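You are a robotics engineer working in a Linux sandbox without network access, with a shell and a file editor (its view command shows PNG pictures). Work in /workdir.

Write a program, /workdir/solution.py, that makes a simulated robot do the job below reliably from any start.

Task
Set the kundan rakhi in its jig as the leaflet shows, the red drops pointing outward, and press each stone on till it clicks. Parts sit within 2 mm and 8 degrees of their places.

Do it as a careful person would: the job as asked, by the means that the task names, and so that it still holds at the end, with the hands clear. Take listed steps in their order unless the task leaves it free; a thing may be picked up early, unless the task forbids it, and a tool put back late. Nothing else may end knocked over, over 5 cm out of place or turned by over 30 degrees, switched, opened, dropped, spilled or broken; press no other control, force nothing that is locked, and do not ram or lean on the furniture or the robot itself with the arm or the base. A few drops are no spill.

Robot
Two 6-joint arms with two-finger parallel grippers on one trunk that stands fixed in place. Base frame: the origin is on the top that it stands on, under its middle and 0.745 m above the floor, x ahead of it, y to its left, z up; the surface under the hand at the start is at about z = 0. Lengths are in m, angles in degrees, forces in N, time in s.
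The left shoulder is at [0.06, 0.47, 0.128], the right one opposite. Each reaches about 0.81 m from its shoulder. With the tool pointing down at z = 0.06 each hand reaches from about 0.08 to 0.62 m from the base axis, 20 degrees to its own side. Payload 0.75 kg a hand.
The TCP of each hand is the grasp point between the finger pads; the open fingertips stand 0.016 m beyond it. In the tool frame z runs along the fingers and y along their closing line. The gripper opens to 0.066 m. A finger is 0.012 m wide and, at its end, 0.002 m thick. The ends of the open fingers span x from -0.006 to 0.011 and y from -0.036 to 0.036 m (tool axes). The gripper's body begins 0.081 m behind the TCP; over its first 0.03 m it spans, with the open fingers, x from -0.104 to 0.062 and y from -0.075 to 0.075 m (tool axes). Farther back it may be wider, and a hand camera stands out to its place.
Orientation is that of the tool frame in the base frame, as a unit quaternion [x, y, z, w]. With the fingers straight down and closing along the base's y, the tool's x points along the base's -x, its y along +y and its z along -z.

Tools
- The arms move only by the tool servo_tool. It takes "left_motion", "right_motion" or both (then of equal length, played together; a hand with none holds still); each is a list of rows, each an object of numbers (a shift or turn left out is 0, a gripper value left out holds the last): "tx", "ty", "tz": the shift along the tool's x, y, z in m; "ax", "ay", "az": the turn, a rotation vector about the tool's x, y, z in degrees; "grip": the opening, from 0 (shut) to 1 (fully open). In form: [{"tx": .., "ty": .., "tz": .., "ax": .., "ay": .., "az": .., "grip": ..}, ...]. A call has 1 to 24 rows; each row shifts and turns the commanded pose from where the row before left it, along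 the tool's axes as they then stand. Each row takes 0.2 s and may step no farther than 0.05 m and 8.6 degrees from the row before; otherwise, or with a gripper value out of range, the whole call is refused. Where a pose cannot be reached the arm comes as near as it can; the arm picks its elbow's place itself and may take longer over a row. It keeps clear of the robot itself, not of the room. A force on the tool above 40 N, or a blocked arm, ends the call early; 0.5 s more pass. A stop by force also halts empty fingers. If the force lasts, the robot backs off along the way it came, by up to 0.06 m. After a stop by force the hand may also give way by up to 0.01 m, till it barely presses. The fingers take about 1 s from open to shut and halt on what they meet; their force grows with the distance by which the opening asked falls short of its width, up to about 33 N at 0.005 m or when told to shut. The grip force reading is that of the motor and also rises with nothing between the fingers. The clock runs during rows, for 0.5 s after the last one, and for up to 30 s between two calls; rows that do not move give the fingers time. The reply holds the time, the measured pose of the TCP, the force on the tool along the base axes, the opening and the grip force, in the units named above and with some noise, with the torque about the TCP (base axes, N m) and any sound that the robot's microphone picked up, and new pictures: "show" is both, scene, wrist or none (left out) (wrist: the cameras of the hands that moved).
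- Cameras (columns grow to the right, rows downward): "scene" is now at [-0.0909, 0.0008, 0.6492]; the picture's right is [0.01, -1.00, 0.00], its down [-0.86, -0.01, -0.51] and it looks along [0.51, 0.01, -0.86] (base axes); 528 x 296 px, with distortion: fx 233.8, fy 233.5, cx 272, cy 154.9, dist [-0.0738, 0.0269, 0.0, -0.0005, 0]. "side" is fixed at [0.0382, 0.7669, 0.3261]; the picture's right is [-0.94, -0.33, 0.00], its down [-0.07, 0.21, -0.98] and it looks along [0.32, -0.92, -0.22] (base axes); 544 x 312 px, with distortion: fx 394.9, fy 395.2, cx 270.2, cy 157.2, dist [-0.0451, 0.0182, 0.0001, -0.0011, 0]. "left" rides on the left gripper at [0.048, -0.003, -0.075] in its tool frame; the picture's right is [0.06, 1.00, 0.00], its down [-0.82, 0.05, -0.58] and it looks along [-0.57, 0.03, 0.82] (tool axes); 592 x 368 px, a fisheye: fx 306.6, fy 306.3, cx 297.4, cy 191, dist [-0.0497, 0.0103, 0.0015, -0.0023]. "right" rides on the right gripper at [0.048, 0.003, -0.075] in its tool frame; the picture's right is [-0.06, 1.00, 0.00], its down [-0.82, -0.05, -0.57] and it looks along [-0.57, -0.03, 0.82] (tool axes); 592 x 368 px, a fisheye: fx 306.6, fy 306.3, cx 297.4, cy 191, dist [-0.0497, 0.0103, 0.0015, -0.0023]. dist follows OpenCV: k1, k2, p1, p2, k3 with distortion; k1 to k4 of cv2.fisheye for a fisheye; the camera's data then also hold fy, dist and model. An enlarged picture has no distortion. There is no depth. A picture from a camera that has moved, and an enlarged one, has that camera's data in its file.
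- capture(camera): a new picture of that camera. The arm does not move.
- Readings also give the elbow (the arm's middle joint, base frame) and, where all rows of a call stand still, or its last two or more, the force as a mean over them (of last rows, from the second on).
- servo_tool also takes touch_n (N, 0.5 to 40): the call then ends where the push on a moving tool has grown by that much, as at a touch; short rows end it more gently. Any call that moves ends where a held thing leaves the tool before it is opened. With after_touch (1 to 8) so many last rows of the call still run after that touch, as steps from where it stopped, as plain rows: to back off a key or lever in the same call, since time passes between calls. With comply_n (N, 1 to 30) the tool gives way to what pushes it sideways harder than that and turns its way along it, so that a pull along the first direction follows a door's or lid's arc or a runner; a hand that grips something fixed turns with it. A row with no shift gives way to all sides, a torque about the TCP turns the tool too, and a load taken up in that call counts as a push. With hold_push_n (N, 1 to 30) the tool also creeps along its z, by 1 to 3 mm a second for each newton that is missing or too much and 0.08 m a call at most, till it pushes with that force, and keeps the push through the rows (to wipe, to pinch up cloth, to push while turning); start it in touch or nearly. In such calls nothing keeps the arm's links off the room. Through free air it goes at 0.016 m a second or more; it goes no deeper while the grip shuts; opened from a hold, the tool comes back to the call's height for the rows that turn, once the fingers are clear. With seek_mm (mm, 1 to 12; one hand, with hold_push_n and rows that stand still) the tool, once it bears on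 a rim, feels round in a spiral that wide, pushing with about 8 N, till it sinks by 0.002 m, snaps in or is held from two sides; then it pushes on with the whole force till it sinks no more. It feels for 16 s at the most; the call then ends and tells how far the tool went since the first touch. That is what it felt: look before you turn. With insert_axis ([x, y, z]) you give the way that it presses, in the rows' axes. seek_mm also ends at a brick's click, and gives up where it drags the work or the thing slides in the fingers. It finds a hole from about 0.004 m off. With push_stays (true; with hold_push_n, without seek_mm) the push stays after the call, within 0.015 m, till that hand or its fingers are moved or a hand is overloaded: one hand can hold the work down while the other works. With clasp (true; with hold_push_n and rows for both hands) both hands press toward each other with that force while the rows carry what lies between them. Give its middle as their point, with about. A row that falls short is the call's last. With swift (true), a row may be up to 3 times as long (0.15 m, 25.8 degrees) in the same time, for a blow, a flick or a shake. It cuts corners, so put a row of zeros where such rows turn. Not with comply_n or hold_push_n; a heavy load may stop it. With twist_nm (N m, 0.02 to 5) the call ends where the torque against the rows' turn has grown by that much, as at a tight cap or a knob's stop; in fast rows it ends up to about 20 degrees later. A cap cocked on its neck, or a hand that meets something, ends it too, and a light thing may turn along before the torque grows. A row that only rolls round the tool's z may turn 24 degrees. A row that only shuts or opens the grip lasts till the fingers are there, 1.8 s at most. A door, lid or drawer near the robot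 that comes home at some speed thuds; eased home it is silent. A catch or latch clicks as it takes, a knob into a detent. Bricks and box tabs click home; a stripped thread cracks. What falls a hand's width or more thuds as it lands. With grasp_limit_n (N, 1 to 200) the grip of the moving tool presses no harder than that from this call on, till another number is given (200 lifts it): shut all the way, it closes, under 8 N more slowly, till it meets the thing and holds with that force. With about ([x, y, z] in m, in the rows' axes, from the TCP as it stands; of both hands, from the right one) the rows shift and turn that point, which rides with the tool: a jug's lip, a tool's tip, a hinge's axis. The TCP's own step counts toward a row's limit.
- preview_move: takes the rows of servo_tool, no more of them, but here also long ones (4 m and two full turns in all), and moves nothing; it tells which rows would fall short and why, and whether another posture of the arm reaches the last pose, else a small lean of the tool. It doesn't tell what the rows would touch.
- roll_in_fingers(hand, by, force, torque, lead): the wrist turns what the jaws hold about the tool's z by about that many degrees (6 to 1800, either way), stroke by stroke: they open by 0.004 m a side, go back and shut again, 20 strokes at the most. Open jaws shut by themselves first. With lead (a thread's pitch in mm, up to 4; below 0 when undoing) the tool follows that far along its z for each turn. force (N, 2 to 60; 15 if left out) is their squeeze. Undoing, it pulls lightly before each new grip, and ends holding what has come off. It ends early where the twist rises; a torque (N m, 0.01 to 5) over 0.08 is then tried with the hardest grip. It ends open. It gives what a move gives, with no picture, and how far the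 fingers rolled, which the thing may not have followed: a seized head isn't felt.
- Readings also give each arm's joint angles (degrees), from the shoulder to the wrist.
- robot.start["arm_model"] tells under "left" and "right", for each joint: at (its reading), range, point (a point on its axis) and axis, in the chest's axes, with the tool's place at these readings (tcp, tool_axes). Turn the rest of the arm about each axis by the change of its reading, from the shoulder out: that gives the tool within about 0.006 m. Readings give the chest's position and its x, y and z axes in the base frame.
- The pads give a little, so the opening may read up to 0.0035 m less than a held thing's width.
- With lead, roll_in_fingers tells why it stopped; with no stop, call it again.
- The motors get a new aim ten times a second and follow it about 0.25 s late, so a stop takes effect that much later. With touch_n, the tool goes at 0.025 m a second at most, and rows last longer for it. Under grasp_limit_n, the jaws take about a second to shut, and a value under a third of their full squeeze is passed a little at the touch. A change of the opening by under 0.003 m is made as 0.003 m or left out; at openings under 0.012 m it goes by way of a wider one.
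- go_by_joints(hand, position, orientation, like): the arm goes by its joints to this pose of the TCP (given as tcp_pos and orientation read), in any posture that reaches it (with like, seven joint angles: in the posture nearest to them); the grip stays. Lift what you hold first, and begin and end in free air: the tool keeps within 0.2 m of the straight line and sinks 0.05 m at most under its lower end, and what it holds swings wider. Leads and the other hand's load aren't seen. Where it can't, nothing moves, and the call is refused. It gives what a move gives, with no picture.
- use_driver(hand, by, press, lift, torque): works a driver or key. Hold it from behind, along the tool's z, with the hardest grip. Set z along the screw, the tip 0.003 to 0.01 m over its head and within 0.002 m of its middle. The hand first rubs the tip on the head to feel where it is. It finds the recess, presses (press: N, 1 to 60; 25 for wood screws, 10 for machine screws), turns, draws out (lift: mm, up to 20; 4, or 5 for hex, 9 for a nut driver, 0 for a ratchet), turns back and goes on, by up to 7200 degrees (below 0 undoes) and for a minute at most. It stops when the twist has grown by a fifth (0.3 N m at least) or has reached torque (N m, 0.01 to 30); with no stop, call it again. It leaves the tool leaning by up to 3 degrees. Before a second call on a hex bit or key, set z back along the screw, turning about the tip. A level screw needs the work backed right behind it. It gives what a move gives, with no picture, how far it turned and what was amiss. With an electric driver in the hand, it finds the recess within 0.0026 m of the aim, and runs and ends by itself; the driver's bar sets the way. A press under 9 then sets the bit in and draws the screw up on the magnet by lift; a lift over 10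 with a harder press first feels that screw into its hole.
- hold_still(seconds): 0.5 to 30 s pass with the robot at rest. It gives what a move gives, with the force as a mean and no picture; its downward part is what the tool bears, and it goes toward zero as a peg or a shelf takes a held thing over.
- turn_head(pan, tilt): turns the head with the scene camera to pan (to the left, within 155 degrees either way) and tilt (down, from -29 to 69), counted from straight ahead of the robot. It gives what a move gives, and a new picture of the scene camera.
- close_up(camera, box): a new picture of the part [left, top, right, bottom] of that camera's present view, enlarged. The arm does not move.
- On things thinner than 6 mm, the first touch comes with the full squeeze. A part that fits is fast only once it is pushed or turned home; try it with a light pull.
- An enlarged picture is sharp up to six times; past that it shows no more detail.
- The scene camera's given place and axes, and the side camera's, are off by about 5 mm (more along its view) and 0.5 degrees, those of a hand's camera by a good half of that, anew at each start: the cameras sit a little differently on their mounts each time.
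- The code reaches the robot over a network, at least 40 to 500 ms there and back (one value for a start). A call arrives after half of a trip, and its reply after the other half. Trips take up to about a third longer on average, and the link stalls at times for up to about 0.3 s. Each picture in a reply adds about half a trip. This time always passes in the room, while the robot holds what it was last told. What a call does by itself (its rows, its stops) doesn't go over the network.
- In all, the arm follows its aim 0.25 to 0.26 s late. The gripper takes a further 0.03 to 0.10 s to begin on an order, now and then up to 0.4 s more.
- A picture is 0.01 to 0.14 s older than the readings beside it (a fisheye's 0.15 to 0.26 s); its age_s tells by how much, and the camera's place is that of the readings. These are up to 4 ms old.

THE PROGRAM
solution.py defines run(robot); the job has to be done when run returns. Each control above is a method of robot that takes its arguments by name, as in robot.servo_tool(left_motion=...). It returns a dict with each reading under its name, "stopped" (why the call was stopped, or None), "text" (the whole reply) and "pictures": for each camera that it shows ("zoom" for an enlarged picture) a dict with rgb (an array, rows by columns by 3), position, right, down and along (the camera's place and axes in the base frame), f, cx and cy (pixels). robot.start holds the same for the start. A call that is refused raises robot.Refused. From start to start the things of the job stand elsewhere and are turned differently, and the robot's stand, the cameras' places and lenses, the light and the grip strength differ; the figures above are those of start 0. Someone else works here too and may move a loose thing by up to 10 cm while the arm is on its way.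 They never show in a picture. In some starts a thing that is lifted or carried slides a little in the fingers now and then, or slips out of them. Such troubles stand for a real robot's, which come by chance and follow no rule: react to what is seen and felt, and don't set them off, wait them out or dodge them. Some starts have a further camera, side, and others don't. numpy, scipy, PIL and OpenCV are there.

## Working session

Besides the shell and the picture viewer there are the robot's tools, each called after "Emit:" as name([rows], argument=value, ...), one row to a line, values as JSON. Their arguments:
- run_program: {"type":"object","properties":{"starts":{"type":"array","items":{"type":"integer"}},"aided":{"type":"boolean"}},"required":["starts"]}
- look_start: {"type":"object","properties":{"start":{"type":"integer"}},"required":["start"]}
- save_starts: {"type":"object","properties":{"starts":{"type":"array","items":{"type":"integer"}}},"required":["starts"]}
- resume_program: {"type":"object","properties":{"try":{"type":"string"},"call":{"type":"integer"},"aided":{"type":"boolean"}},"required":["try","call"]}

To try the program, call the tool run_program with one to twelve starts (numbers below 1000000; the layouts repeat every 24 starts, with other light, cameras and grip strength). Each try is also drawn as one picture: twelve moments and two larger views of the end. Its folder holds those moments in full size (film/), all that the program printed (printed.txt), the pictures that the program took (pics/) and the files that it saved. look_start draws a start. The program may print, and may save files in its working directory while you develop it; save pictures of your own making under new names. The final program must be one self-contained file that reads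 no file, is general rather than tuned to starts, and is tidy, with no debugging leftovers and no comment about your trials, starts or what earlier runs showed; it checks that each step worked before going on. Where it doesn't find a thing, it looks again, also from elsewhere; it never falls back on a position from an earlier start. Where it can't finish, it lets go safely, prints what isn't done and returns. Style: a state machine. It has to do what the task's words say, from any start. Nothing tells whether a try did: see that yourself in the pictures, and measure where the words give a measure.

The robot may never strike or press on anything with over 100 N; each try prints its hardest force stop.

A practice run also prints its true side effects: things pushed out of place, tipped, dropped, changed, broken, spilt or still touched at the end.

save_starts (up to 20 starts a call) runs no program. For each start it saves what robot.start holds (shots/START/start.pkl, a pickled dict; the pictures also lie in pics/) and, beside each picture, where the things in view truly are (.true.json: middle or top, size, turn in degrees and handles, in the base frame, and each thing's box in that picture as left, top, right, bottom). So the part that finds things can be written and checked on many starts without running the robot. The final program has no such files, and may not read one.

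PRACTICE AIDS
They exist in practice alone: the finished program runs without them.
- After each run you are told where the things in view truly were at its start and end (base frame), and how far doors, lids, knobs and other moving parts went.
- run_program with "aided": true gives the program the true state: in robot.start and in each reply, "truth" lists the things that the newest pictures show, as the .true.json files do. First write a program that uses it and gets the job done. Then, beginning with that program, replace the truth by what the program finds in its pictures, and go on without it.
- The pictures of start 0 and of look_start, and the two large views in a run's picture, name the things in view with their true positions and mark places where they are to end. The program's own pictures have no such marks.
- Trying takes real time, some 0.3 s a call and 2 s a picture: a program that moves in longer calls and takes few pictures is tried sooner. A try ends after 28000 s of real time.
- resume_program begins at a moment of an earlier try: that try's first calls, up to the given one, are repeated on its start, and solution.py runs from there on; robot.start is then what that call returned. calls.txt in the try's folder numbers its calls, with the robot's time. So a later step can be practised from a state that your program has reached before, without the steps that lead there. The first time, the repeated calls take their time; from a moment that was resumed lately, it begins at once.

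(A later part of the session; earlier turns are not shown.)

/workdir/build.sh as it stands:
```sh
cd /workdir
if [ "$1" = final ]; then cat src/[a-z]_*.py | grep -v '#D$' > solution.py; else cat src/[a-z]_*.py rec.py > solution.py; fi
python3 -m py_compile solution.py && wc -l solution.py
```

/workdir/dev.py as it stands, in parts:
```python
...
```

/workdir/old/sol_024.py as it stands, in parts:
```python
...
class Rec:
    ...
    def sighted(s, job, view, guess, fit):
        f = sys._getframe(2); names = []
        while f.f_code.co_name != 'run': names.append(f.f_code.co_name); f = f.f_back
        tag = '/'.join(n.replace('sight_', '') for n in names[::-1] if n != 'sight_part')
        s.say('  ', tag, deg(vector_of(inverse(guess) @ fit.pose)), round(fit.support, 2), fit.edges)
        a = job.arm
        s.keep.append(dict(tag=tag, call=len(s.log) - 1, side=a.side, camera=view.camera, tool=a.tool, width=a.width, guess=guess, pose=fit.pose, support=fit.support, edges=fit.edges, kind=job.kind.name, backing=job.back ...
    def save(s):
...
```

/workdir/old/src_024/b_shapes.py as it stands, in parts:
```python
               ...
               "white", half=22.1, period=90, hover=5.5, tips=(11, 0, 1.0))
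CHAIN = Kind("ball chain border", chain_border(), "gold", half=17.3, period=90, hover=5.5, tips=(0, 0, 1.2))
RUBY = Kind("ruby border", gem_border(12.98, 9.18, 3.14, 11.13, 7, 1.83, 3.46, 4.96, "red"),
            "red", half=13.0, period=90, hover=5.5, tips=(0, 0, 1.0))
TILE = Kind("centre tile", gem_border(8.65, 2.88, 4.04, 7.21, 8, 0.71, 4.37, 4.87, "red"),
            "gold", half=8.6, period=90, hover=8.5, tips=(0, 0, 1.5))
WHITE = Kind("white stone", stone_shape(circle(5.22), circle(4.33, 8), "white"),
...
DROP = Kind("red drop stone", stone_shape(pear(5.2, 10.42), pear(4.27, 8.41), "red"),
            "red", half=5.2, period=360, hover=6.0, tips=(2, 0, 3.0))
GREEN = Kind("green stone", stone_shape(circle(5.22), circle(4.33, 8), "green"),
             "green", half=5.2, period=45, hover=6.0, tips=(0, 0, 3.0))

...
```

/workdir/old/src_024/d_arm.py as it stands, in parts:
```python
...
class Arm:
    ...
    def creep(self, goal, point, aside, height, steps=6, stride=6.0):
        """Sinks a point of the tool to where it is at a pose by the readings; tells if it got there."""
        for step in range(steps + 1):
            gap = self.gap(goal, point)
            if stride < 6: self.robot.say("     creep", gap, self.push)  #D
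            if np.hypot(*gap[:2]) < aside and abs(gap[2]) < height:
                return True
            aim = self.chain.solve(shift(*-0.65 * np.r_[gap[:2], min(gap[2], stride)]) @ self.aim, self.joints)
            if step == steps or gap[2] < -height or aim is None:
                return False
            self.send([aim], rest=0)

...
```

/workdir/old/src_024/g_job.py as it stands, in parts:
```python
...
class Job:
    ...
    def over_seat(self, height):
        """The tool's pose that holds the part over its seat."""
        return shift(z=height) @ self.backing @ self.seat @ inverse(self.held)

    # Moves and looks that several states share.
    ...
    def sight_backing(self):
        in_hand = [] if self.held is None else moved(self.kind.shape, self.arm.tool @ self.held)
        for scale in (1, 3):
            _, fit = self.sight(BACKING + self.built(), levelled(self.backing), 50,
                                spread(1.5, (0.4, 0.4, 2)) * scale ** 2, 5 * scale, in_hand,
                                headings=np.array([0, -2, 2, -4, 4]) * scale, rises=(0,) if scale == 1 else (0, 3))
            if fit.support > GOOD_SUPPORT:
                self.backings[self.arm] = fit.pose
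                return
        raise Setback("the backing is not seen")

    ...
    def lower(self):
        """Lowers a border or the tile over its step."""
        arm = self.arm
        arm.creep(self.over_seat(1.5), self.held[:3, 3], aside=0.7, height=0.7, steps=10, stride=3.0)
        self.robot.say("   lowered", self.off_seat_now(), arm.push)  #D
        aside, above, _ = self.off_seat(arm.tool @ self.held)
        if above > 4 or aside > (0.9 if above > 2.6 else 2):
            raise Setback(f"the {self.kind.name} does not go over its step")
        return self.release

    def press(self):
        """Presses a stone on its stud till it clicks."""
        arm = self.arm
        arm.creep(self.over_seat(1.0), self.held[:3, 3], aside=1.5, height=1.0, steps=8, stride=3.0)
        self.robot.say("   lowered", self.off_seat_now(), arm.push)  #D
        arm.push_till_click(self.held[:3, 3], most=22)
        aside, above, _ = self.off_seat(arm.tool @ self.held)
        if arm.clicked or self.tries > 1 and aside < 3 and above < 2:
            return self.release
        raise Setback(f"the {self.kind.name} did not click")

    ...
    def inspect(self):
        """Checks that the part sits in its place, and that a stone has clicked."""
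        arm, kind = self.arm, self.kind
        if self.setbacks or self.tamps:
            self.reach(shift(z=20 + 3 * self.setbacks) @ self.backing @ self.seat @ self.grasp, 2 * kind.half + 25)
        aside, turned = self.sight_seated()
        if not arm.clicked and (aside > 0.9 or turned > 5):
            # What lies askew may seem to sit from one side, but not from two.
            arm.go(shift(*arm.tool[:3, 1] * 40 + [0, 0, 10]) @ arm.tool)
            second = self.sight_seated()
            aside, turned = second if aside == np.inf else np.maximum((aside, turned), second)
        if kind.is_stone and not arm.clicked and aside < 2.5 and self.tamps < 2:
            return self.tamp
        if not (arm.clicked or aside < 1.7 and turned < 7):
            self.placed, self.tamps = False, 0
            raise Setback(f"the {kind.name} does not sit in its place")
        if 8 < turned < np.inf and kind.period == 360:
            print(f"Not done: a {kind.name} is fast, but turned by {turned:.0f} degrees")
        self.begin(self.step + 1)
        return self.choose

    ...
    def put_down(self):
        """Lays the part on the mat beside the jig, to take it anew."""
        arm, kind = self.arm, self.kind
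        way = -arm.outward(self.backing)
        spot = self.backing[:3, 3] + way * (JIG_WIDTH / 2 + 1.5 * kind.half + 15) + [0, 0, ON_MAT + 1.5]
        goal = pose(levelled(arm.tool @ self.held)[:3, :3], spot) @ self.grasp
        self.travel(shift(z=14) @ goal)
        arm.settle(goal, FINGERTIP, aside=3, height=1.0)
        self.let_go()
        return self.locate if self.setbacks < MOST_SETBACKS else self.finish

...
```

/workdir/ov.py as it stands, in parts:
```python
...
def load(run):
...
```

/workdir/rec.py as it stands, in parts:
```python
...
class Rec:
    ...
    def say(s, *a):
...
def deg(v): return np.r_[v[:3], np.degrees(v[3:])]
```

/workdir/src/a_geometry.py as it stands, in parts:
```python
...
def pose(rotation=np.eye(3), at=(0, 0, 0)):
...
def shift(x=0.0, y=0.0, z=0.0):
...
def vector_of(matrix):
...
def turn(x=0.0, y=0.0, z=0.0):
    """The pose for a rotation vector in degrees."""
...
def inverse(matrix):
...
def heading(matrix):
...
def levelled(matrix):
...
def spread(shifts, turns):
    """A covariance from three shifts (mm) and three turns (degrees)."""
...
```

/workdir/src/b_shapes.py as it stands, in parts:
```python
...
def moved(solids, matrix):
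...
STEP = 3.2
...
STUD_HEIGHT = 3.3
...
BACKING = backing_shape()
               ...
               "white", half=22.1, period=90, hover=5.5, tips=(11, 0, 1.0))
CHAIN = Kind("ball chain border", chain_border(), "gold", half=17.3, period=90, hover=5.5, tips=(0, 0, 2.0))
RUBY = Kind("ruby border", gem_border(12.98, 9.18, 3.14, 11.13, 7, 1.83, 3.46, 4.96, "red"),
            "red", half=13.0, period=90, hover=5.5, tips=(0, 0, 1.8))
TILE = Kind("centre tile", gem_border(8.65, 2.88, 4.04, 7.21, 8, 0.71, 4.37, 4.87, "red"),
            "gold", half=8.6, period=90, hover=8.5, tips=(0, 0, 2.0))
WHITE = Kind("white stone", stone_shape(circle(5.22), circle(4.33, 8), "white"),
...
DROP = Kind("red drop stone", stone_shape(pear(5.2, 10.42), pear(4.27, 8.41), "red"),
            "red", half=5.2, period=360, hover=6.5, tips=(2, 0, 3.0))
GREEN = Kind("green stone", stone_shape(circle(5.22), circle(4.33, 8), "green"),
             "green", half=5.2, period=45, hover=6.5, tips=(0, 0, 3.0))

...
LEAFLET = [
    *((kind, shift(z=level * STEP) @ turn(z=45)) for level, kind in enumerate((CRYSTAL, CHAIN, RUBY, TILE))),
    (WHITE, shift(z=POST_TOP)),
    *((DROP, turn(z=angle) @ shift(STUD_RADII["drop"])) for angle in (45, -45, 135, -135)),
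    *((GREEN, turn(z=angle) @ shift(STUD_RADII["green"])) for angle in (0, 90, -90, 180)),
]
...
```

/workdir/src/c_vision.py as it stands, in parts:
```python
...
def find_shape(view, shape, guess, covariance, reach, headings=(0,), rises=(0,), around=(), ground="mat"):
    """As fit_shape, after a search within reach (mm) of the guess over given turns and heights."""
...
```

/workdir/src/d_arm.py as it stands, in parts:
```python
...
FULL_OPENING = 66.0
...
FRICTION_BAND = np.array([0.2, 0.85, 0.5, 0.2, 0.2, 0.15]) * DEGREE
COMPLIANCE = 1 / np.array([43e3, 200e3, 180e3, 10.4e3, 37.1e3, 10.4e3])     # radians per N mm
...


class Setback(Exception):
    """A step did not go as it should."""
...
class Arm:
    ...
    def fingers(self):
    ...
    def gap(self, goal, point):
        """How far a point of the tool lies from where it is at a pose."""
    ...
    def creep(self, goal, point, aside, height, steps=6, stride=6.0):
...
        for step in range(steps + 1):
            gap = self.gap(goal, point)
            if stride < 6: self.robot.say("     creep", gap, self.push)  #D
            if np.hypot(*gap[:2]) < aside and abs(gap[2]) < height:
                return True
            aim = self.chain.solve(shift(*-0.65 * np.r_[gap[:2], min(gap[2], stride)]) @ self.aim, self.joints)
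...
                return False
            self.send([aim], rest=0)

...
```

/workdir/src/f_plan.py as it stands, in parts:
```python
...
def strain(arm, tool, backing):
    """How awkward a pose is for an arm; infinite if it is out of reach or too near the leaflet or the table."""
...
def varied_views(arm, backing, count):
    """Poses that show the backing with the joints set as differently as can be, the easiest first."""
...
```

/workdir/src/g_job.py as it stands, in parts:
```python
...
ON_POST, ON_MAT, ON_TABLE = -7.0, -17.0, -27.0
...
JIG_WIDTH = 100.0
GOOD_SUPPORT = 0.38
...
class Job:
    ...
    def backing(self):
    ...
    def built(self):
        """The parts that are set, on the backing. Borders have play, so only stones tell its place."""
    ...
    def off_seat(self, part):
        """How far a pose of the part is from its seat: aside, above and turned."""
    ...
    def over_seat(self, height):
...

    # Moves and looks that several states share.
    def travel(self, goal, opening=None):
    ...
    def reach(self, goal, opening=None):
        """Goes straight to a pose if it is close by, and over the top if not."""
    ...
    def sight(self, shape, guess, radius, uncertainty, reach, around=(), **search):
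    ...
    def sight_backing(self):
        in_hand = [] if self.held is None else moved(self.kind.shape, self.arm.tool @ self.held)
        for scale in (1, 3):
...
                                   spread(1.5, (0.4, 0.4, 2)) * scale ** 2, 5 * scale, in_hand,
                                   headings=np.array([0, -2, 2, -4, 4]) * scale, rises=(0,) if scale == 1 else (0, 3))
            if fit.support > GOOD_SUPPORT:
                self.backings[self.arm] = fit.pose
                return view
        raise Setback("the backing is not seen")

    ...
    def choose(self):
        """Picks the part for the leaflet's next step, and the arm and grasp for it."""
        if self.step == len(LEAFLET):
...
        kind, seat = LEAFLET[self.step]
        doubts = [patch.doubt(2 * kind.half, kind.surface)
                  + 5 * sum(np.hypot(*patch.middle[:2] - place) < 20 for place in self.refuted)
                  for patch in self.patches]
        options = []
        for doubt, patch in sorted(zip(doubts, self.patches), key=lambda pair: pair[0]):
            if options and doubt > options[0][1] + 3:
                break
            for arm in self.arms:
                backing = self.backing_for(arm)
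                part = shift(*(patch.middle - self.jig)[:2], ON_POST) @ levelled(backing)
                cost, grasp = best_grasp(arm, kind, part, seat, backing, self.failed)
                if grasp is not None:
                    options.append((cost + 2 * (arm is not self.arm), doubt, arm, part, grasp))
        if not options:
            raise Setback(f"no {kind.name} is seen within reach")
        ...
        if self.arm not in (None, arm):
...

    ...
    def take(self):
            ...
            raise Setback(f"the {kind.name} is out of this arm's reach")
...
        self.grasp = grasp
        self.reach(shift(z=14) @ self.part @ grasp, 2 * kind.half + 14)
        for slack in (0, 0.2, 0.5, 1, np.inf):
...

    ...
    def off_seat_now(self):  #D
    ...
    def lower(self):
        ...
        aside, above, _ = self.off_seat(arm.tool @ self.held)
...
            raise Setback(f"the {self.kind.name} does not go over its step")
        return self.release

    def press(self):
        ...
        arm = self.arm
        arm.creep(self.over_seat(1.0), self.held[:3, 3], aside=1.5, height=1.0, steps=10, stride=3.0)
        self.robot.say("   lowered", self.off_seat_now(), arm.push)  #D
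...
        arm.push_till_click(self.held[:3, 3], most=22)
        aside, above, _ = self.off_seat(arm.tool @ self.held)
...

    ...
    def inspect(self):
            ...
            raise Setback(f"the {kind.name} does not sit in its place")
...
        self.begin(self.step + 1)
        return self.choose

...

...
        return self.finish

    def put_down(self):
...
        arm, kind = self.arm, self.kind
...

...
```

```bash
cd /workdir && diff -q src/c_vision.py old/src_024/c_vision.py; python3 - <<'EOF'
def sub(p,a,b):
    s=open(p).read();assert s.count(a)==1,(p,a,s.count(a));open(p,'w').write(s.replace(a,b))
sub('src/b_shapes.py','half=17.3, period=90, hover=5.5, tips=(0, 0, 1.2)','half=17.3, period=90, hover=5.5, tips=(0, 0, 2.0)')
sub('src/b_shapes.py','half=13.0, period=90, hover=5.5, tips=(0, 0, 1.0)','half=13.0, period=90, hover=5.5, tips=(0, 0, 1.8)')
sub('src/b_shapes.py','half=8.6, period=90, hover=8.5, tips=(0, 0, 1.5)','half=8.6, period=90, hover=8.5, tips=(0, 0, 2.0)')
sub('src/b_shapes.py','period=360, hover=6.0','period=360, hover=6.5')
sub('src/b_shapes.py','"green", half=5.2, period=45, hover=6.0','"green", half=5.2, period=45, hover=6.5')
sub('src/d_arm.py','''        """Sinks a point of the tool to where it is at a pose by the readings; tells if it got there."""
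        for step''','''        """Sinks a point of the tool to where it is at a pose, or till it touches; tells if it got there."""
        touching = max(self.push, FREE_PUSH) + TOUCH_PUSH
        for step''')
sub('src/d_arm.py','if step == steps or gap[2] < -height or aim is None:','if step == steps or gap[2] < -height or aim is None or self.push > touching:')
sub('src/d_arm.py','''# radians per N mm
''','''# radians per N mm
FREE_PUSH = 3.5     # N that friction alone shows on the way down
TOUCH_PUSH = 2.5    # N more that tell of a touch
''')
g='src/g_job.py'
sub(g,'''        """The tool's pose that holds the part over its seat."""
        return shift(z=height) @ self.backing @ self.seat @ inverse(self.held)
''','''        """The tool's pose that holds the part over its seat. An outer stone has to pass close by
        the crystal border, so it is held a little outward and left to its stud to draw in."""
        outward = self.seat[:2, 3] / max(np.hypot(*self.seat[:2, 3]), 1) * min(0.3 + 0.3 * self.tries, 1.2)
        return self.backing @ shift(*outward, height) @ self.seat @ inverse(self.held)
''')
sub(g,'''        if above > 4 or aside > (0.9 if above > 2.6 else 2):
''','''        if above > 3.7 + 0.4 * self.tries or aside > (0.75 + 0.15 * self.tries if above > 2.6 else 2):
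''')
sub(g,'''aside=1.5, height=1.0, steps=8, stride=3.0)
        self.robot.say("   lowered", self.off_seat_now(), arm.push)  #D
''','''aside=1.5, height=1.0, steps=10, stride=3.0)
        self.robot.say("   lowered", self.off_seat_now(), arm.push)  #D
        if self.off_seat(arm.tool @ self.held)[1] > STUD_HEIGHT + 0.15 * self.tries and not arm.clicked:
            raise Setback(f"the {self.kind.name} does not get down to its stud")
''')
sub(g,'''        self.grasp = grasp
        self.reach(shift(z=14)''','''        if not kind.is_stone and self.part[2, 3] > self.backing[2, 3] + STEP / 2:
            grasp = shift(z=0.8) @ grasp    # clear of the border beneath it
        self.grasp = grasp
        self.reach(shift(z=14)''')
sub(g,'''        way = -arm.outward(self.backing)
        spot = self.backing[:3, 3] + way * (JIG_WIDTH / 2 + 1.5 * kind.half + 15) + [0, 0, ON_MAT + 1.5]
        goal = pose(levelled(arm.tool @ self.held)[:3, :3], spot) @ self.grasp
''','''        options = []
        for way, angle in product(range(-150, 181, 30), range(0, 360, 45)):
            spot = turn(z=way) @ shift(JIG_WIDTH / 2 + 1.4 * kind.half + 15, 0, ON_MAT + 1.5) @ turn(z=angle)
            tool = shift(*self.backing[:3, 3]) @ spot @ inverse(self.held)
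            options.append((strain(arm, tool, self.backing) + abs(way) / 30, tool))
        goal = min(options, key=lambda option: option[0])[1]
''')
sub(g,'"""Lays the part on the mat beside the jig, to take it anew."""','"""Lays the part on the mat, best behind the jig, to take it anew."""')
sub(g,'''        if 8 < turned < np.inf and kind.period == 360:
            print(f"Not done: a {kind.name} is fast, but turned by {turned:.0f} degrees")
''','''        if kind.is_stone and not arm.clicked:
            print(f"Not sure: a {kind.name} sits on its stud, but no click was heard")
''')
sub(g,'''        if self.step == len(LEAFLET):
            return self.finish
        kind, seat''','''        if self.step == len(LEAFLET):
            return self.review
        kind, seat''')
sub(g,'''    def put_down(self):''','''    def review(self):
        """Looks the whole rakhi over, since setting one part may have shifted another."""
        arm, doubted = self.arm, list(range(len(LEAFLET)))
        for tool in varied_views(arm, self.backing, 1):
            self.travel(tool, FULL_OPENING)
            view = self.sight_backing()
            for step in doubted:
                kind, seat = LEAFLET[step]
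                others = [solid for other, place in LEAFLET if place is not seat for solid in moved(other.shape, place)]
                fit = find_shape(view, kind.shape, self.backing @ seat, spread((2, 2, 0.15), (0.3, 0.3, 10)), 3,
                                 around=moved(BACKING + others, self.backing) + arm.fingers())
                self.robot.say("   review", kind.name, deg(vector_of(inverse(self.backing @ seat) @ fit.pose)), round(fit.support, 2), fit.edges)  #D
        return self.finish

    def put_down(self):''')
sub(g,'''            _, fit = self.sight(BACKING + self.built(), levelled(self.backing), 50,
                                spread(1.5, (0.4, 0.4, 2)) * scale ** 2, 5 * scale, in_hand,
                                headings=np.array([0, -2, 2, -4, 4]) * scale, rises=(0,) if scale == 1 else (0, 3))
            if fit.support > GOOD_SUPPORT:
                self.backings[self.arm] = fit.pose
                return
''','''            view, fit = self.sight(BACKING + self.built(), levelled(self.backing), 50,
                                   spread(1.5, (0.4, 0.4, 2)) * scale ** 2, 5 * scale, in_hand,
                                   headings=np.array([0, -2, 2, -4, 4]) * scale, rises=(0,) if scale == 1 else (0, 3))
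            if fit.support > GOOD_SUPPORT:
                self.backings[self.arm] = fit.pose
                return view
''')
EOF
sed -i 's/kind=job.kind.name, backing/kind=job.kind.name if job.step < 13 else None, backing/' rec.py; sh build.sh; python3 - <<'EOF'
import re,glob,numpy as np
R=[]
for f in glob.glob('/workdir/runs/02[34]*/notes.txt'):
    for l in open(f):
        m=re.search(r'settled (\S+) \[(.*?)\] \[(.*?)\] (\d+)',l)
        if m: R.append([float(m[1]),int(m[4])])
R=np.array(R)
for lo in range(240,600,40):
    s=R[(R[:,1]>=lo)&(R[:,1]<lo+40)]
    if len(s): print(lo,len(s),(s[:,0]>1).mean().round(2),(s[:,0]>1.6).mean().round(2))
EOF
```

```text
1430 solution.py
240 1 0.0 0.0
280 9 0.44 0.33
320 8 0.0 0.0
360 26 0.23 0.0
400 28 0.14 0.0
440 29 0.34 0.0
480 15 0.4 0.0
520 16 0.38 0.0
560 27 0.56 0.0
```

Emit:
run_program(starts=[58,59,53,63,68])

```text
start 58: the program ran to its end; ended at 654 s after 537 calls; force stops 0; side effects: none; picture: runs/028_start58/film.png
truly, at the start (base frame, m): crystal border middle [0.435, 0.145, 0.023], turned -90.0 degrees; ball chain border middle [0.353, 0.22, 0.023], turned -90.0 degrees; ruby border middle [0.435, 0.22, 0.023], turned -90.0 degrees; centre tile middle [0.365, 0.147, 0.022], turned -90.0 degrees; drop stone middle [0.458, -0.095, 0.024], turned 0.0 degrees; drop stone middle [0.458, -0.175, 0.024], turned 0.0 degrees; drop stone middle [0.414, -0.135, 0.024], turned 0.0 degrees; drop stone middle [0.37, -0.215, 0.024], turned 0.0 degrees; round stone middle [0.455, -0.135, 0.024], turned -90.0 degrees; round stone middle [0.411, -0.215, 0.024], turned -90.0 degrees; round stone middle [0.367, -0.095, 0.024], turned -90.0 degrees; round stone middle [0.367, -0.175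, 0.024], turned -90.0 degrees; round stone middle [0.411, -0.175, 0.024], turned -90.0 degrees; rakhi tie middle [0.305, 0.119, 0.014]; rakhi backing middle [0.348, 0.015, 0.034], turned -90.0 degrees; rakhi tie middle [0.308, -0.087, 0.014]
truly, at the end (base frame, m): crystal border middle [0.348, 0.014, 0.03], turned -136.0 degrees; ball chain border middle [0.348, 0.014, 0.033], turned -136.0 degrees; ruby border middle [0.348, 0.014, 0.036], turned -136.0 degrees; centre tile middle [0.348, 0.014, 0.038], turned -47.0 degrees; drop stone middle [0.327, 0.036, 0.031], turned 134.0 degrees; drop stone middle [0.37, 0.036, 0.031], turned 46.0 degrees; drop stone middle [0.326, -0.007, 0.031], turned -137.0 degrees; drop stone middle [0.369, -0.008, 0.031], turned -45.0 degrees; round stone middle [0.311, 0.015, 0.031], turned -92.0 degrees; round stone middle [0.347, -0.023, 0.031], turned -45.0 degrees; round stone middle [0.385, 0.013, 0.031], turned 45.0 degrees; round stone middle [0.349, 0.051, 0.031], turned -47.0 degrees; round stone middle [0.348, 0.014, 0.044], turned -91.0 degrees; orange t-shirt middle [0.371, 0.455, 0.032], its own corners (two of the hem, then the upper outer ends) [[0.292, 0.45, 0.001], [0.364, 0.458, 0.001], [0.42, 0.356, 0.001], [0.316, 0.531, 0.001]], the middle of its top edge [0.455, 0.432, 0.005], 20% lying open; rakhi tie middle [0.306, 0.118, 0.014]
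Step 12: the green stone does not get down to its stud

start 59: the program ran to its end; ended at 776 s after 672 calls; force stops 0; side effects: none; picture: runs/028_start59/film.png
truly, at the start (base frame, m): crystal border middle [0.435, 0.095, 0.023], turned -90.0 degrees; ball chain border middle [0.353, 0.17, 0.023], turned -90.0 degrees; ruby border middle [0.435, 0.17, 0.023], turned -90.0 degrees; centre tile middle [0.365, 0.097, 0.022], turned -90.0 degrees; drop stone middle [0.458, -0.145, 0.024], turned 0.0 degrees; drop stone middle [0.458, -0.225, 0.024], turned 0.0 degrees; drop stone middle [0.414, -0.185, 0.024], turned 0.0 degrees; drop stone middle [0.37, -0.265, 0.024], turned 0.0 degrees; round stone middle [0.455, -0.185, 0.024], turned -90.0 degrees; round stone middle [0.411, -0.265, 0.024], turned -90.0 degrees; round stone middle [0.367, -0.145, 0.024], turned -90.0 degrees; round stone middle [0.367, -0.225, 0.024], turned -90.0 degrees; round stone middle [0.411, -0.225, 0.024], turned -90.0 degrees; rakhi backing middle [0.348, -0.035, 0.034], turned -90.0 degrees; rakhi tie middle [0.305, 0.069, 0.014]; rakhi tie middle [0.308, -0.138, 0.014]
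truly, at the end (base frame, m): crystal border middle [0.347, -0.035, 0.03], turned -142.0 degrees; ball chain border middle [0.347, -0.035, 0.033], turned -52.0 degrees; ruby border middle [0.347, -0.035, 0.036], turned -142.0 degrees; centre tile middle [0.347, -0.035, 0.038], turned -54.0 degrees; drop stone middle [0.322, -0.054, 0.031], turned -143.0 degrees; drop stone middle [0.328, -0.011, 0.031], turned 129.0 degrees; drop stone middle [0.366, -0.059, 0.031], turned -50.0 degrees; drop stone middle [0.371, -0.016, 0.031], turned 40.0 degrees; round stone middle [0.31, -0.031, 0.031], turned -97.0 degrees; round stone middle [0.342, -0.072, 0.031], turned -51.0 degrees; round stone middle [0.351, 0.002, 0.031], turned -49.0 degrees; round stone middle [0.384, -0.04, 0.031], turned -142.0 degrees; round stone middle [0.347, -0.035, 0.044], turned -96.0 degrees; orange t-shirt middle [0.371, 0.404, 0.032], its own corners (two of the hem, then the upper outer ends) [[0.292, 0.4, 0.001], [0.364, 0.408, 0.001], [0.42, 0.306, 0.001], [0.316, 0.481, 0.001]], the middle of its top edge [0.455, 0.382, 0.005], 20% lying open; rakhi tie middle [0.305, -0.138, 0.014]
Step 8: the red drop stone has slid in the fingers
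Step 8: the red drop stone has slid in the fingers
Step 8: the red drop stone has slid in the fingers
Step 8: the red drop stone has slid in the fingers
Step 8: the red drop stone is not between the fingers

start 53: the program ran to its end; ended at 599 s after 506 calls; force stops 0; side effects: none; picture: runs/028_start53/film.png
truly, at the start (base frame, m): crystal border middle [0.385, 0.095, 0.023], turned -90.0 degrees; ball chain border middle [0.303, 0.17, 0.023], turned -90.0 degrees; ruby border middle [0.385, 0.17, 0.023], turned -90.0 degrees; centre tile middle [0.315, 0.097, 0.022], turned -90.0 degrees; drop stone middle [0.408, -0.145, 0.024], turned 0.0 degrees; drop stone middle [0.408, -0.225, 0.024], turned 0.0 degrees; drop stone middle [0.364, -0.185, 0.024], turned 0.0 degrees; drop stone middle [0.32, -0.265, 0.024], turned 0.0 degrees; round stone middle [0.405, -0.185, 0.024], turned -90.0 degrees; round stone middle [0.361, -0.265, 0.024], turned -90.0 degrees; round stone middle [0.317, -0.145, 0.024], turned -90.0 degrees; round stone middle [0.317, -0.225, 0.024], turned -90.0 degrees; round stone middle [0.361, -0.225, 0.024], turned -90.0 degrees; rakhi backing middle [0.298, -0.035, 0.034], turned -90.0 degrees; rakhi tie middle [0.255, 0.069, 0.014]; rakhi board middle [0.323, -0.035, 0.014], turned -90.0 degrees
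truly, at the end (base frame, m): crystal border middle [0.297, -0.035, 0.03], turned -49.0 degrees; ball chain border middle [0.297, -0.035, 0.033], turned -48.0 degrees; ruby border middle [0.297, -0.035, 0.036], turned -49.0 degrees; centre tile middle [0.297, -0.035, 0.038], turned -49.0 degrees; drop stone middle [0.277, -0.012, 0.031], turned 132.0 degrees; drop stone middle [0.32, -0.015, 0.031], turned 44.0 degrees; drop stone middle [0.274, -0.055, 0.031], turned -139.0 degrees; drop stone middle [0.317, -0.058, 0.031], turned -48.0 degrees; round stone middle [0.26, -0.033, 0.031], turned -96.0 degrees; round stone middle [0.3, 0.002, 0.031], turned -48.0 degrees; round stone middle [0.295, -0.072, 0.031], turned -49.0 degrees; round stone middle [0.334, -0.038, 0.031], turned -137.0 degrees; round stone middle [0.297, -0.035, 0.044], turned -94.0 degrees; orange t-shirt middle [0.321, 0.404, 0.032], its own corners (two of the hem, then the upper outer ends) [[0.242, 0.4, 0.001], [0.314, 0.408, 0.001], [0.37, 0.306, 0.001], [0.266, 0.481, 0.001]], the middle of its top edge [0.405, 0.382, 0.005], 20% lying open; rakhi tie middle [0.255, -0.138, 0.014]

start 63: the program ran to its end; ended at 686 s after 567 calls; force stops 0; side effects: none; picture: runs/028_start63/film.png
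truly, at the start (base frame, m): crystal border middle [0.385, 0.045, 0.023], turned -90.0 degrees; ball chain border middle [0.303, 0.12, 0.023], turned -90.0 degrees; ruby border middle [0.385, 0.12, 0.023], turned -90.0 degrees; centre tile middle [0.315, 0.047, 0.022], turned -90.0 degrees; drop stone middle [0.408, -0.195, 0.024], turned 0.0 degrees; drop stone middle [0.408, -0.275, 0.024], turned 0.0 degrees; drop stone middle [0.364, -0.235, 0.024], turned 0.0 degrees; drop stone middle [0.32, -0.315, 0.024], turned 0.0 degrees; round stone middle [0.405, -0.235, 0.024], turned -90.0 degrees; round stone middle [0.361, -0.315, 0.024], turned -90.0 degrees; round stone middle [0.317, -0.195, 0.024], turned -90.0 degrees; round stone middle [0.317, -0.275, 0.024], turned -90.0 degrees; round stone middle [0.361, -0.275, 0.024], turned -90.0 degrees; orange t-shirt middle [0.321, 0.354, 0.032], its own corners (two of the hem, then the upper outer ends) [[0.242, 0.35, 0.001], [0.314, 0.358, 0.001], [0.37, 0.256, 0.001], [0.266, 0.431, 0.001]], the middle of its top edge [0.405, 0.332, 0.005], 20% lying open; rakhi tie middle [0.258, -0.188, 0.014]; rakhi backing middle [0.298, -0.085, 0.034], turned -90.0 degrees
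truly, at the end (base frame, m): crystal border middle [0.298, -0.085, 0.03], turned -46.0 degrees; ball chain border middle [0.298, -0.085, 0.033], turned -46.0 degrees; ruby border middle [0.298, -0.085, 0.036], turned -46.0 degrees; centre tile middle [0.298, -0.085, 0.038], turned -136.0 degrees; drop stone middle [0.275, -0.106, 0.031], turned -136.0 degrees; drop stone middle [0.32, -0.064, 0.031], turned 44.0 degrees; drop stone middle [0.277, -0.062, 0.031], turned 131.0 degrees; drop stone middle [0.319, -0.107, 0.031], turned -45.0 degrees; round stone middle [0.261, -0.084, 0.031], turned -92.0 degrees; round stone middle [0.297, -0.122, 0.031], turned -48.0 degrees; round stone middle [0.299, -0.048, 0.031], turned -45.0 degrees; round stone middle [0.335, -0.086, 0.031], turned -136.0 degrees; round stone middle [0.298, -0.085, 0.044], turned -92.0 degrees; orange t-shirt middle [0.321, 0.354, 0.032], its own corners (two of the hem, then the upper outer ends) [[0.242, 0.35, 0.001], [0.314, 0.358, 0.001], [0.37, 0.256, 0.001], [0.266, 0.431, 0.001]], the middle of its top edge [0.405, 0.332, 0.005], 20% lying open; rakhi tie middle [0.257, -0.187, 0.014]; rakhi backing middle [0.298, -0.085, 0.034], turned -92.0 degrees
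Step 1: the crystal border does not go over its step

start 68: the program ran to its end; ended at 537 s after 482 calls; force stops 0; side effects: none; picture: runs/028_start68/film.png
truly, at the start (base frame, m): crystal border middle [0.385, -0.005, 0.023], turned -90.0 degrees; ball chain border middle [0.303, 0.07, 0.023], turned -90.0 degrees; ruby border middle [0.385, 0.07, 0.023], turned -90.0 degrees; centre tile middle [0.315, -0.003, 0.022], turned -90.0 degrees; drop stone middle [0.408, -0.245, 0.024], turned 0.0 degrees; drop stone middle [0.408, -0.325, 0.024], turned 0.0 degrees; drop stone middle [0.364, -0.285, 0.024], turned 0.0 degrees; drop stone middle [0.32, -0.365, 0.024], turned 0.0 degrees; round stone middle [0.405, -0.285, 0.024], turned -90.0 degrees; round stone middle [0.361, -0.365, 0.024], turned -90.0 degrees; round stone middle [0.317, -0.245, 0.024], turned -90.0 degrees; round stone middle [0.317, -0.325, 0.024], turned -90.0 degrees; round stone middle [0.361, -0.325, 0.024], turned -90.0 degrees; rakhi tie middle [0.258, -0.238, 0.014]; orange t-shirt middle [0.321, 0.304, 0.032], its own corners (two of the hem, then the upper outer ends) [[0.242, 0.3, 0.001], [0.314, 0.308, 0.001], [0.37, 0.206, 0.001], [0.266, 0.381, 0.001]], the middle of its top edge [0.405, 0.282, 0.005], 20% lying open; rakhi backing middle [0.298, -0.135, 0.034], turned -90.0 degrees
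truly, at the end (base frame, m): crystal border middle [0.298, -0.135, 0.03], turned -136.0 degrees; ball chain border middle [0.298, -0.135, 0.033], turned -136.0 degrees; ruby border middle [0.298, -0.135, 0.036], turned -136.0 degrees; centre tile middle [0.298, -0.135, 0.038], turned -137.0 degrees; drop stone middle [0.276, -0.157, 0.031], turned -136.0 degrees; drop stone middle [0.319, -0.158, 0.031], turned -46.0 degrees; drop stone middle [0.276, -0.114, 0.031], turned 135.0 degrees; drop stone middle [0.32, -0.114, 0.031], turned 46.0 degrees; round stone middle [0.26, -0.135, 0.031], turned -91.0 degrees; round stone middle [0.297, -0.173, 0.031], turned -1.0 degrees; round stone middle [0.335, -0.136, 0.031], turned -135.0 degrees; round stone middle [0.298, -0.098, 0.031], turned -45.0 degrees; round stone middle [0.298, -0.136, 0.044], turned -92.0 degrees; orange t-shirt middle [0.321, 0.304, 0.032], its own corners (two of the hem, then the upper outer ends) [[0.242, 0.3, 0.001], [0.314, 0.308, 0.001], [0.37, 0.206, 0.001], [0.266, 0.381, 0.001]], the middle of its top edge [0.405, 0.282, 0.005], 20% lying open; rakhi tie middle [0.257, -0.238, 0.014]; rakhi backing middle [0.298, -0.136, 0.034], turned -91.0 degrees
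```

```bash
cd /workdir && cat > an23.py <<'EOF'
from dev import *
for run in sys.argv[1:]:
    keep=pickle.load(open(f'runs/{run}/keep.pkl','rb'));print(run)
    last={}
    s=''
    for k in keep:
        if k['tag'].endswith('backing') and k['support']>.38:
            P=k['pose'];b=k['tag'][0]
            if k['side'] in last:
                d=inverse(last[k['side']])@P
                if b=='i': s+=' %d%s:(%.1f %.1f %.1f°)'%(k['step'],k['side'][0],d[0,3],d[1,3],heading(d))
                elif abs(heading(d))>.7: s+=' [%s %.1f°]'%(b,heading(d))
            last[k['side']]=P
    print(s)
EOF
python3 an23.py 028_start58 028_start59 028_start53 028_start63 028_start68 024_start1 024_start4 024_start8 024_start13; grep -h review runs/028*/notes.txt | cut -c1-120
```

```text
028_start58
 0l:(-0.0 0.0 0.1°) 1l:(-0.4 0.6 -0.1°) 2l:(0.0 0.1 0.0°) 3l:(0.1 0.0 0.0°) 4r:(0.2 -0.5 0.2°) 5r:(0.5 -0.1 -1.5°) 6r:(0.4 -0.5 -0.2°) 7r:(-0.2 0.1 0.2°) 8r:(0.1 0.2 0.3°) 9r:(0.0 -0.3 -0.7°) 10r:(0.0 -0.1 0.2°) 11r:(-0.2 -0.2 -0.4°) 12r:(0.0 0.0 0.5°)
028_start59
 0l:(0.0 -0.4 0.0°) 1l:(-0.3 -0.2 -0.0°) 2l:(0.3 0.2 -0.2°) 3l:(-0.1 0.1 -1.7°) 4r:(-0.7 -1.3 -0.1°) 5r:(0.4 -0.2 0.0°) 6r:(-0.1 -0.0 -2.4°) 7r:(0.9 -0.4 -0.2°) 8r:(-0.1 0.0 -0.2°) 9r:(0.5 0.4 -0.2°) 10r:(-0.7 1.8 -2.2°) 11r:(0.0 0.0 0.2°) 12r:(-0.7 -1.5 0.2°)
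028_start53
 0l:(0.3 -0.3 0.0°) 1l:(0.1 -0.4 -0.0°) 2l:(-0.9 0.1 -1.6°) 3l:(0.2 -0.4 -0.0°) 4r:(0.5 -0.6 0.0°) 5r:(0.2 -0.6 -1.8°) 6r:(-0.1 -0.4 -0.3°) 7r:(-0.2 0.3 0.7°) 8r:(0.2 -0.1 0.2°) 9r:(0.6 0.0 -1.8°) 10r:(-0.5 -0.2 -1.9°) 11r:(0.7 -0.1 -0.2°) 12r:(-0.4 1.0 3.0°)
028_start63
 0l:(-0.3 0.3 0.1°) 1l:(0.2 -1.1 -0.2°) 1l:(0.1 0.1 -0.1°) 2l:(-0.2 -0.3 0.0°) 3r:(-0.1 -0.1 -0.0°) 4r:(-0.7 -0.0 -0.5°) 5r:(0.3 -0.1 -0.5°) 6r:(0.4 -0.3 -1.3°) 7r:(-0.5 0.1 2.2°) 8r:(0.1 0.1 0.2°) 9r:(0.6 0.4 -0.6°) 10r:(-1.0 0.9 -2.1°) 11r:(0.0 -0.5 0.8°) 12r:(0.1 -0.1 0.5°)
028_start68
 0r:(-0.3 0.5 0.0°) 1r:(-0.6 0.0 0.2°) 2r:(-0.2 -0.2 -0.1°) 3r:(0.0 -0.1 0.1°) 4r:(0.1 -0.6 0.2°) 5r:(0.3 -0.1 -0.5°) 6r:(-0.3 -0.0 0.0°) 7r:(-0.7 -0.5 1.0°) 8r:(0.0 -0.2 0.2°) 9r:(0.3 0.7 -1.9°) 10r:(-0.2 0.9 0.6°) 11r:(-0.6 -0.9 0.0°) 12r:(-0.4 -0.2 0.1°)
024_start1
 0l:(0.1 0.3 -0.2°) 1l:(0.2 -0.0 0.0°) 2l:(-0.2 -0.3 0.0°) 3l:(-0.0 -0.2 -0.0°) 4r:(0.1 -0.4 -0.1°) 5r:(-0.0 -0.4 -0.1°) 6r:(-0.1 -0.1 -0.2°) 7r:(0.0 -0.5 -1.1°) 8r:(-0.2 -0.3 -0.0°) 9r:(0.1 -0.4 -2.5°) 10r:(-0.2 -0.0 0.0°) 11r:(0.0 0.4 1.0°) 12r:(0.0 -0.5 0.3°)
024_start4
 0r:(0.4 0.3 0.3°) 1r:(-1.1 0.1 0.1°) 1r:(-0.1 0.2 -0.0°) 2r:(0.4 -0.4 0.4°) 3r:(0.1 0.1 0.1°) 4r:(0.3 0.0 -0.1°) 5r:(0.1 -0.4 -0.0°) 6r:(0.1 -0.1 0.3°) 7r:(0.2 -0.2 0.7°) 8r:(0.5 0.5 -0.1°) 9r:(-0.1 -0.5 -0.3°) 10r:(-0.0 0.8 0.6°) 11r:(0.6 0.9 0.4°) 12r:(0.3 -0.5 0.3°)
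024_start8
 0r:(-0.3 -0.1 0.2°) 1r:(-0.2 0.1 -0.6°) 2r:(0.8 0.1 0.0°) 3r:(0.0 0.2 -0.0°) 4r:(0.2 -0.5 -0.0°) 5r:(0.3 -0.5 -0.7°) 6r:(0.0 -0.2 0.1°) 7r:(-0.2 -0.2 2.1°) 8r:(-0.1 -0.1 0.1°) 9r:(0.2 -0.3 -0.7°) 10r:(0.1 0.1 0.1°) 11r:(0.2 0.1 -0.2°) 12r:(0.2 0.2 0.1°)
024_start13
 0r:(-0.2 0.7 0.0°) 1r:(0.1 -0.1 -0.0°) 2r:(-0.1 0.2 0.0°) 3r:(-0.2 0.3 -0.0°) 4r:(0.0 -0.2 0.0°) 5r:(-0.5 -0.5 -0.2°) 6r:(-0.1 -0.0 0.2°) 7r:(0.3 -0.4 2.9°) 8r:(0.2 -0.2 0.3°) 9r:(0.4 0.2 -1.6°) 10r:(-0.0 -0.3 -0.0°) 11r:(0.0 0.3 -0.1°) 12r:(0.0 0.3 1.2°)
[503 589s] review 13 
[505 594s]    review/backing [ 0.2  -0.42  0.05  0.1   0.46  0.07] 0.78 574
[505 594s]    review crystal border [ 0.63  0.31  0.01  0.02 -0.03  0.13] 0.43 197
[505 594s]    review ball chain border [-0.76 -0.24 -0.    0.01  0.   -3.14] 0.3 31
[505 594s]    review ruby border [-0.2   0.23 -0.04 -0.03  0.12  0.51] 0.54 101
[505 594s]    review centre tile [-0.25  0.36 -0.01  0.04 -0.    0.06] 0.88 148
[505 594s]    review white stone [-0.07 -0.05  0.    0.01 -0.01 -1.73] 0.68 23
[505 594s]    review red drop stone [-0.08 -0.07 -0.01 -0.01  0.02  3.58] 0.75 41
[505 594s]    review red drop stone [-0.04  0.01 -0.01  0.02  0.04  1.05] 0.91 70
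[505 594s]    review red drop stone [ 0.03 -0.1  -0.   -0.01  0.    0.73] 0.8 47
[505 594s]    review red drop stone [-0.    0.03 -0.02  0.01  0.05  0.16] 0.97 89
[505 594s]    review green stone [ 0.02  0.06 -0.    0.01  0.   -1.74] 0.58 31
[505 594s]    review green stone [ 0.01 -0.08 -0.    0.   -0.   -0.6 ] 0.47 23
[505 594s]    review green stone [-0.01 -0.03 -0.    0.    0.01 -0.23] 0.54 43
[505 594s]    review green stone [ 0.11 -0.92 -0.    0.   -0.01  0.64] 0.42 30
[534 644s] review 13 
[536 648s]    review/backing [ 0.18 -0.09 -0.11 -0.01 -0.04  0.01] 0.71 494
[536 648s]    review crystal border [-0.11  0.18 -0.02  0.03 -0.15 -0.3 ] 0.5 163
[536 648s]    review ball chain border [-1.25 -1.74  0.   -0.01 -0.03  0.08] 0.42 56
[536 648s]    review ruby border [-0.31  0.32 -0.02 -0.05 -0.01 -0.45] 0.56 94
[536 648s]    review centre tile [-0.22  0.16  0.01  0.03 -0.03 -0.92] 0.58 82
[536 648s]    review white stone [-0.51 -0.33  0.    0.01 -0.01  2.07] 0.62 24
[536 648s]    review red drop stone [ 0.21  0.03 -0.    0.01  0.01  2.98] 0.71 32
[536 648s]    review red drop stone [ 0.02 -0.02 -0.01  0.01  0.03  0.64] 0.89 59
[536 648s]    review red drop stone [ 0.09 -0.13 -0.    0.01 -0.    1.15] 0.55 30
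[536 648s]    review red drop stone [ 0.06  0.06 -0.02 -0.    0.01 -0.36] 0.94 84
[536 648s]    review green stone [-0.14  0.7   0.   -0.01  0.    0.45] 0.3 13
[536 648s]    review green stone [ 0.11 -0.07 -0.    0.   -0.   -2.05] 0.47 21
[536 648s]    review green stone [ 0.17  0.01 -0.   -0.01  0.02  2.04] 0.58 44
[536 648s]    review green stone [-0.08 -0.67 -0.   -0.    0.   -1.17] 0.41 26
[669 766s] review 13 
[671 771s]    review/backing [ 0.02  0.01 -0.37  0.1   0.04  0.13] 0.75 564
[671 771s]    review crystal border [ 1.04 -0.04  0.   -0.   -0.06 -0.49] 0.43 174
[671 771s]    review ball chain border [-0.5  -0.95 -0.    0.    0.    2.31] 0.27 21
[671 771s]    review ruby border [-0.12 -0.23 -0.04 -0.04  0.05  0.77] 0.54 89
[671 771s]    review centre tile [-0.11 -0.35 -0.02 -0.01  0.03 -1.76] 0.85 138
[671 771s]    review white stone [-0.17 -0.03  0.    0.01 -0.01  1.16] 0.73 27
[671 771s]    review red drop stone [ 0.08 -0.04 -0.01  0.01  0.01  1.98] 0.83 45
[671 771s]    review red drop stone [-0.03 -0.03 -0.01  0.    0.03  1.53] 0.88 73
[671 771s]    review red drop stone [ 0.02 -0.1   0.    0.01 -0.01  1.6 ] 0.63 37
[671 771s]    review red drop stone [-0.01  0.04 -0.02 -0.05  0.02 -1.31] 0.97 89
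[671 771s]    review green stone [-0.04  0.03 -0.01  0.01  0.   -0.73] 0.51 28
[671 771s]    review green stone [ 0.05 -0.11 -0.    0.   -0.    2.03] 0.43 20
[671 771s]    review green stone [ 0.01  0.02 -0.01  0.01  0.01  0.21] 0.54 43
[671 771s]    review green stone [ 0.47 -0.69 -0.    0.01  0.    0.93] 0.42 30
[564 676s] review 13 
[566 681s]    review/backing [-0.04  0.02  0.05 -0.04  0.47  0.06] 0.81 595
[566 681s]    review crystal border [ 0.46 -0.1  -0.08  0.12  0.24  0.44] 0.45 202
[566 681s]    review ball chain border [ 0.05  0.52  0.02 -0.   -0.07  0.83] 0.47 47
[566 681s]    review ruby border [ 0.24 -0.17 -0.04  0.    0.06  0.49] 0.63 100
[566 681s]    review centre tile [ 0.08 -0.05 -0.01 -0.    0.02  0.76] 0.92 131
[566 681s]    review white stone [-0.15  0.02  0.    0.01 -0.01  0.69] 0.8 28
[566 681s]    review red drop stone [ 0.01 -0.02 -0.01  0.01  0.02  1.78] 0.87 45
[566 681s]    review red drop stone [-0.04 -0.01 -0.01  0.01  0.03  2.  ] 0.87 68
[566 681s]    review red drop stone [ 0.   -0.04 -0.   -0.01  0.01 -2.13] 0.9 53
[566 681s]    review red drop stone [ 0.02  0.02 -0.01 -0.    0.05  0.94] 0.98 91
[566 681s]    review green stone [-0.    0.04 -0.    0.01  0.01  1.64] 0.58 29
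[566 681s]    review green stone [-0.04 -0.08 -0.    0.   -0.   -0.14] 0.54 25
[566 681s]    review green stone [-0.05 -0.01 -0.   -0.01 -0.    0.49] 0.62 48
[566 681s]    review green stone [-0.07  0.01 -0.01 -0.01 -0.   -0.81] 0.64 44
[479 528s] review 13 
[481 532s]    review/backing [ 0.15  0.13  0.23 -0.12 -0.25  0.1 ] 0.76 582
[481 532s]    review crystal border [ 0.45  0.26 -0.02  0.05 -0.09 -0.03] 0.39 154
[481 532s]    review ball chain border [ 0.55  0.02  0.01  0.02 -0.02 -0.25] 0.55 62
[481 532s]    review ruby border [ 0.19 -0.07 -0.04 -0.05  0.06 -0.26] 0.76 118
[481 532s]    review centre tile [ 0.13  0.29 -0.02  0.    0.01 -0.95] 0.82 136
[481 532s]    review white stone [-0.29  0.05  0.    0.01 -0.01  1.65] 0.82 33
[481 532s]    review red drop stone [ 0.1  -0.03 -0.01  0.01  0.01  2.43] 0.8 41
[481 532s]    review red drop stone [-0.04 -0.   -0.01  0.01  0.02  0.01] 0.86 66
[481 532s]    review red drop stone [ 0.03 -0.06  0.    0.01 -0.    0.89] 0.67 41
[481 532s]    review red drop stone [ 0.    0.02 -0.01 -0.03  0.02 -0.47] 0.97 94
[481 532s]    review green stone [ 0.04  0.   -0.    0.01  0.    3.13] 0.56 29
[481 532s]    review green stone [ 1.23 -0.52  0.   -0.01  0.01  2.88] 0.38 19
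[481 532s]    review green stone [-0.04 -0.01 -0.01  0.01  0.    6.3 ] 0.53 42
[481 532s]    review green stone [-0.12  0.06 -0.01 -0.02  0.    2.16] 0.6 43
```

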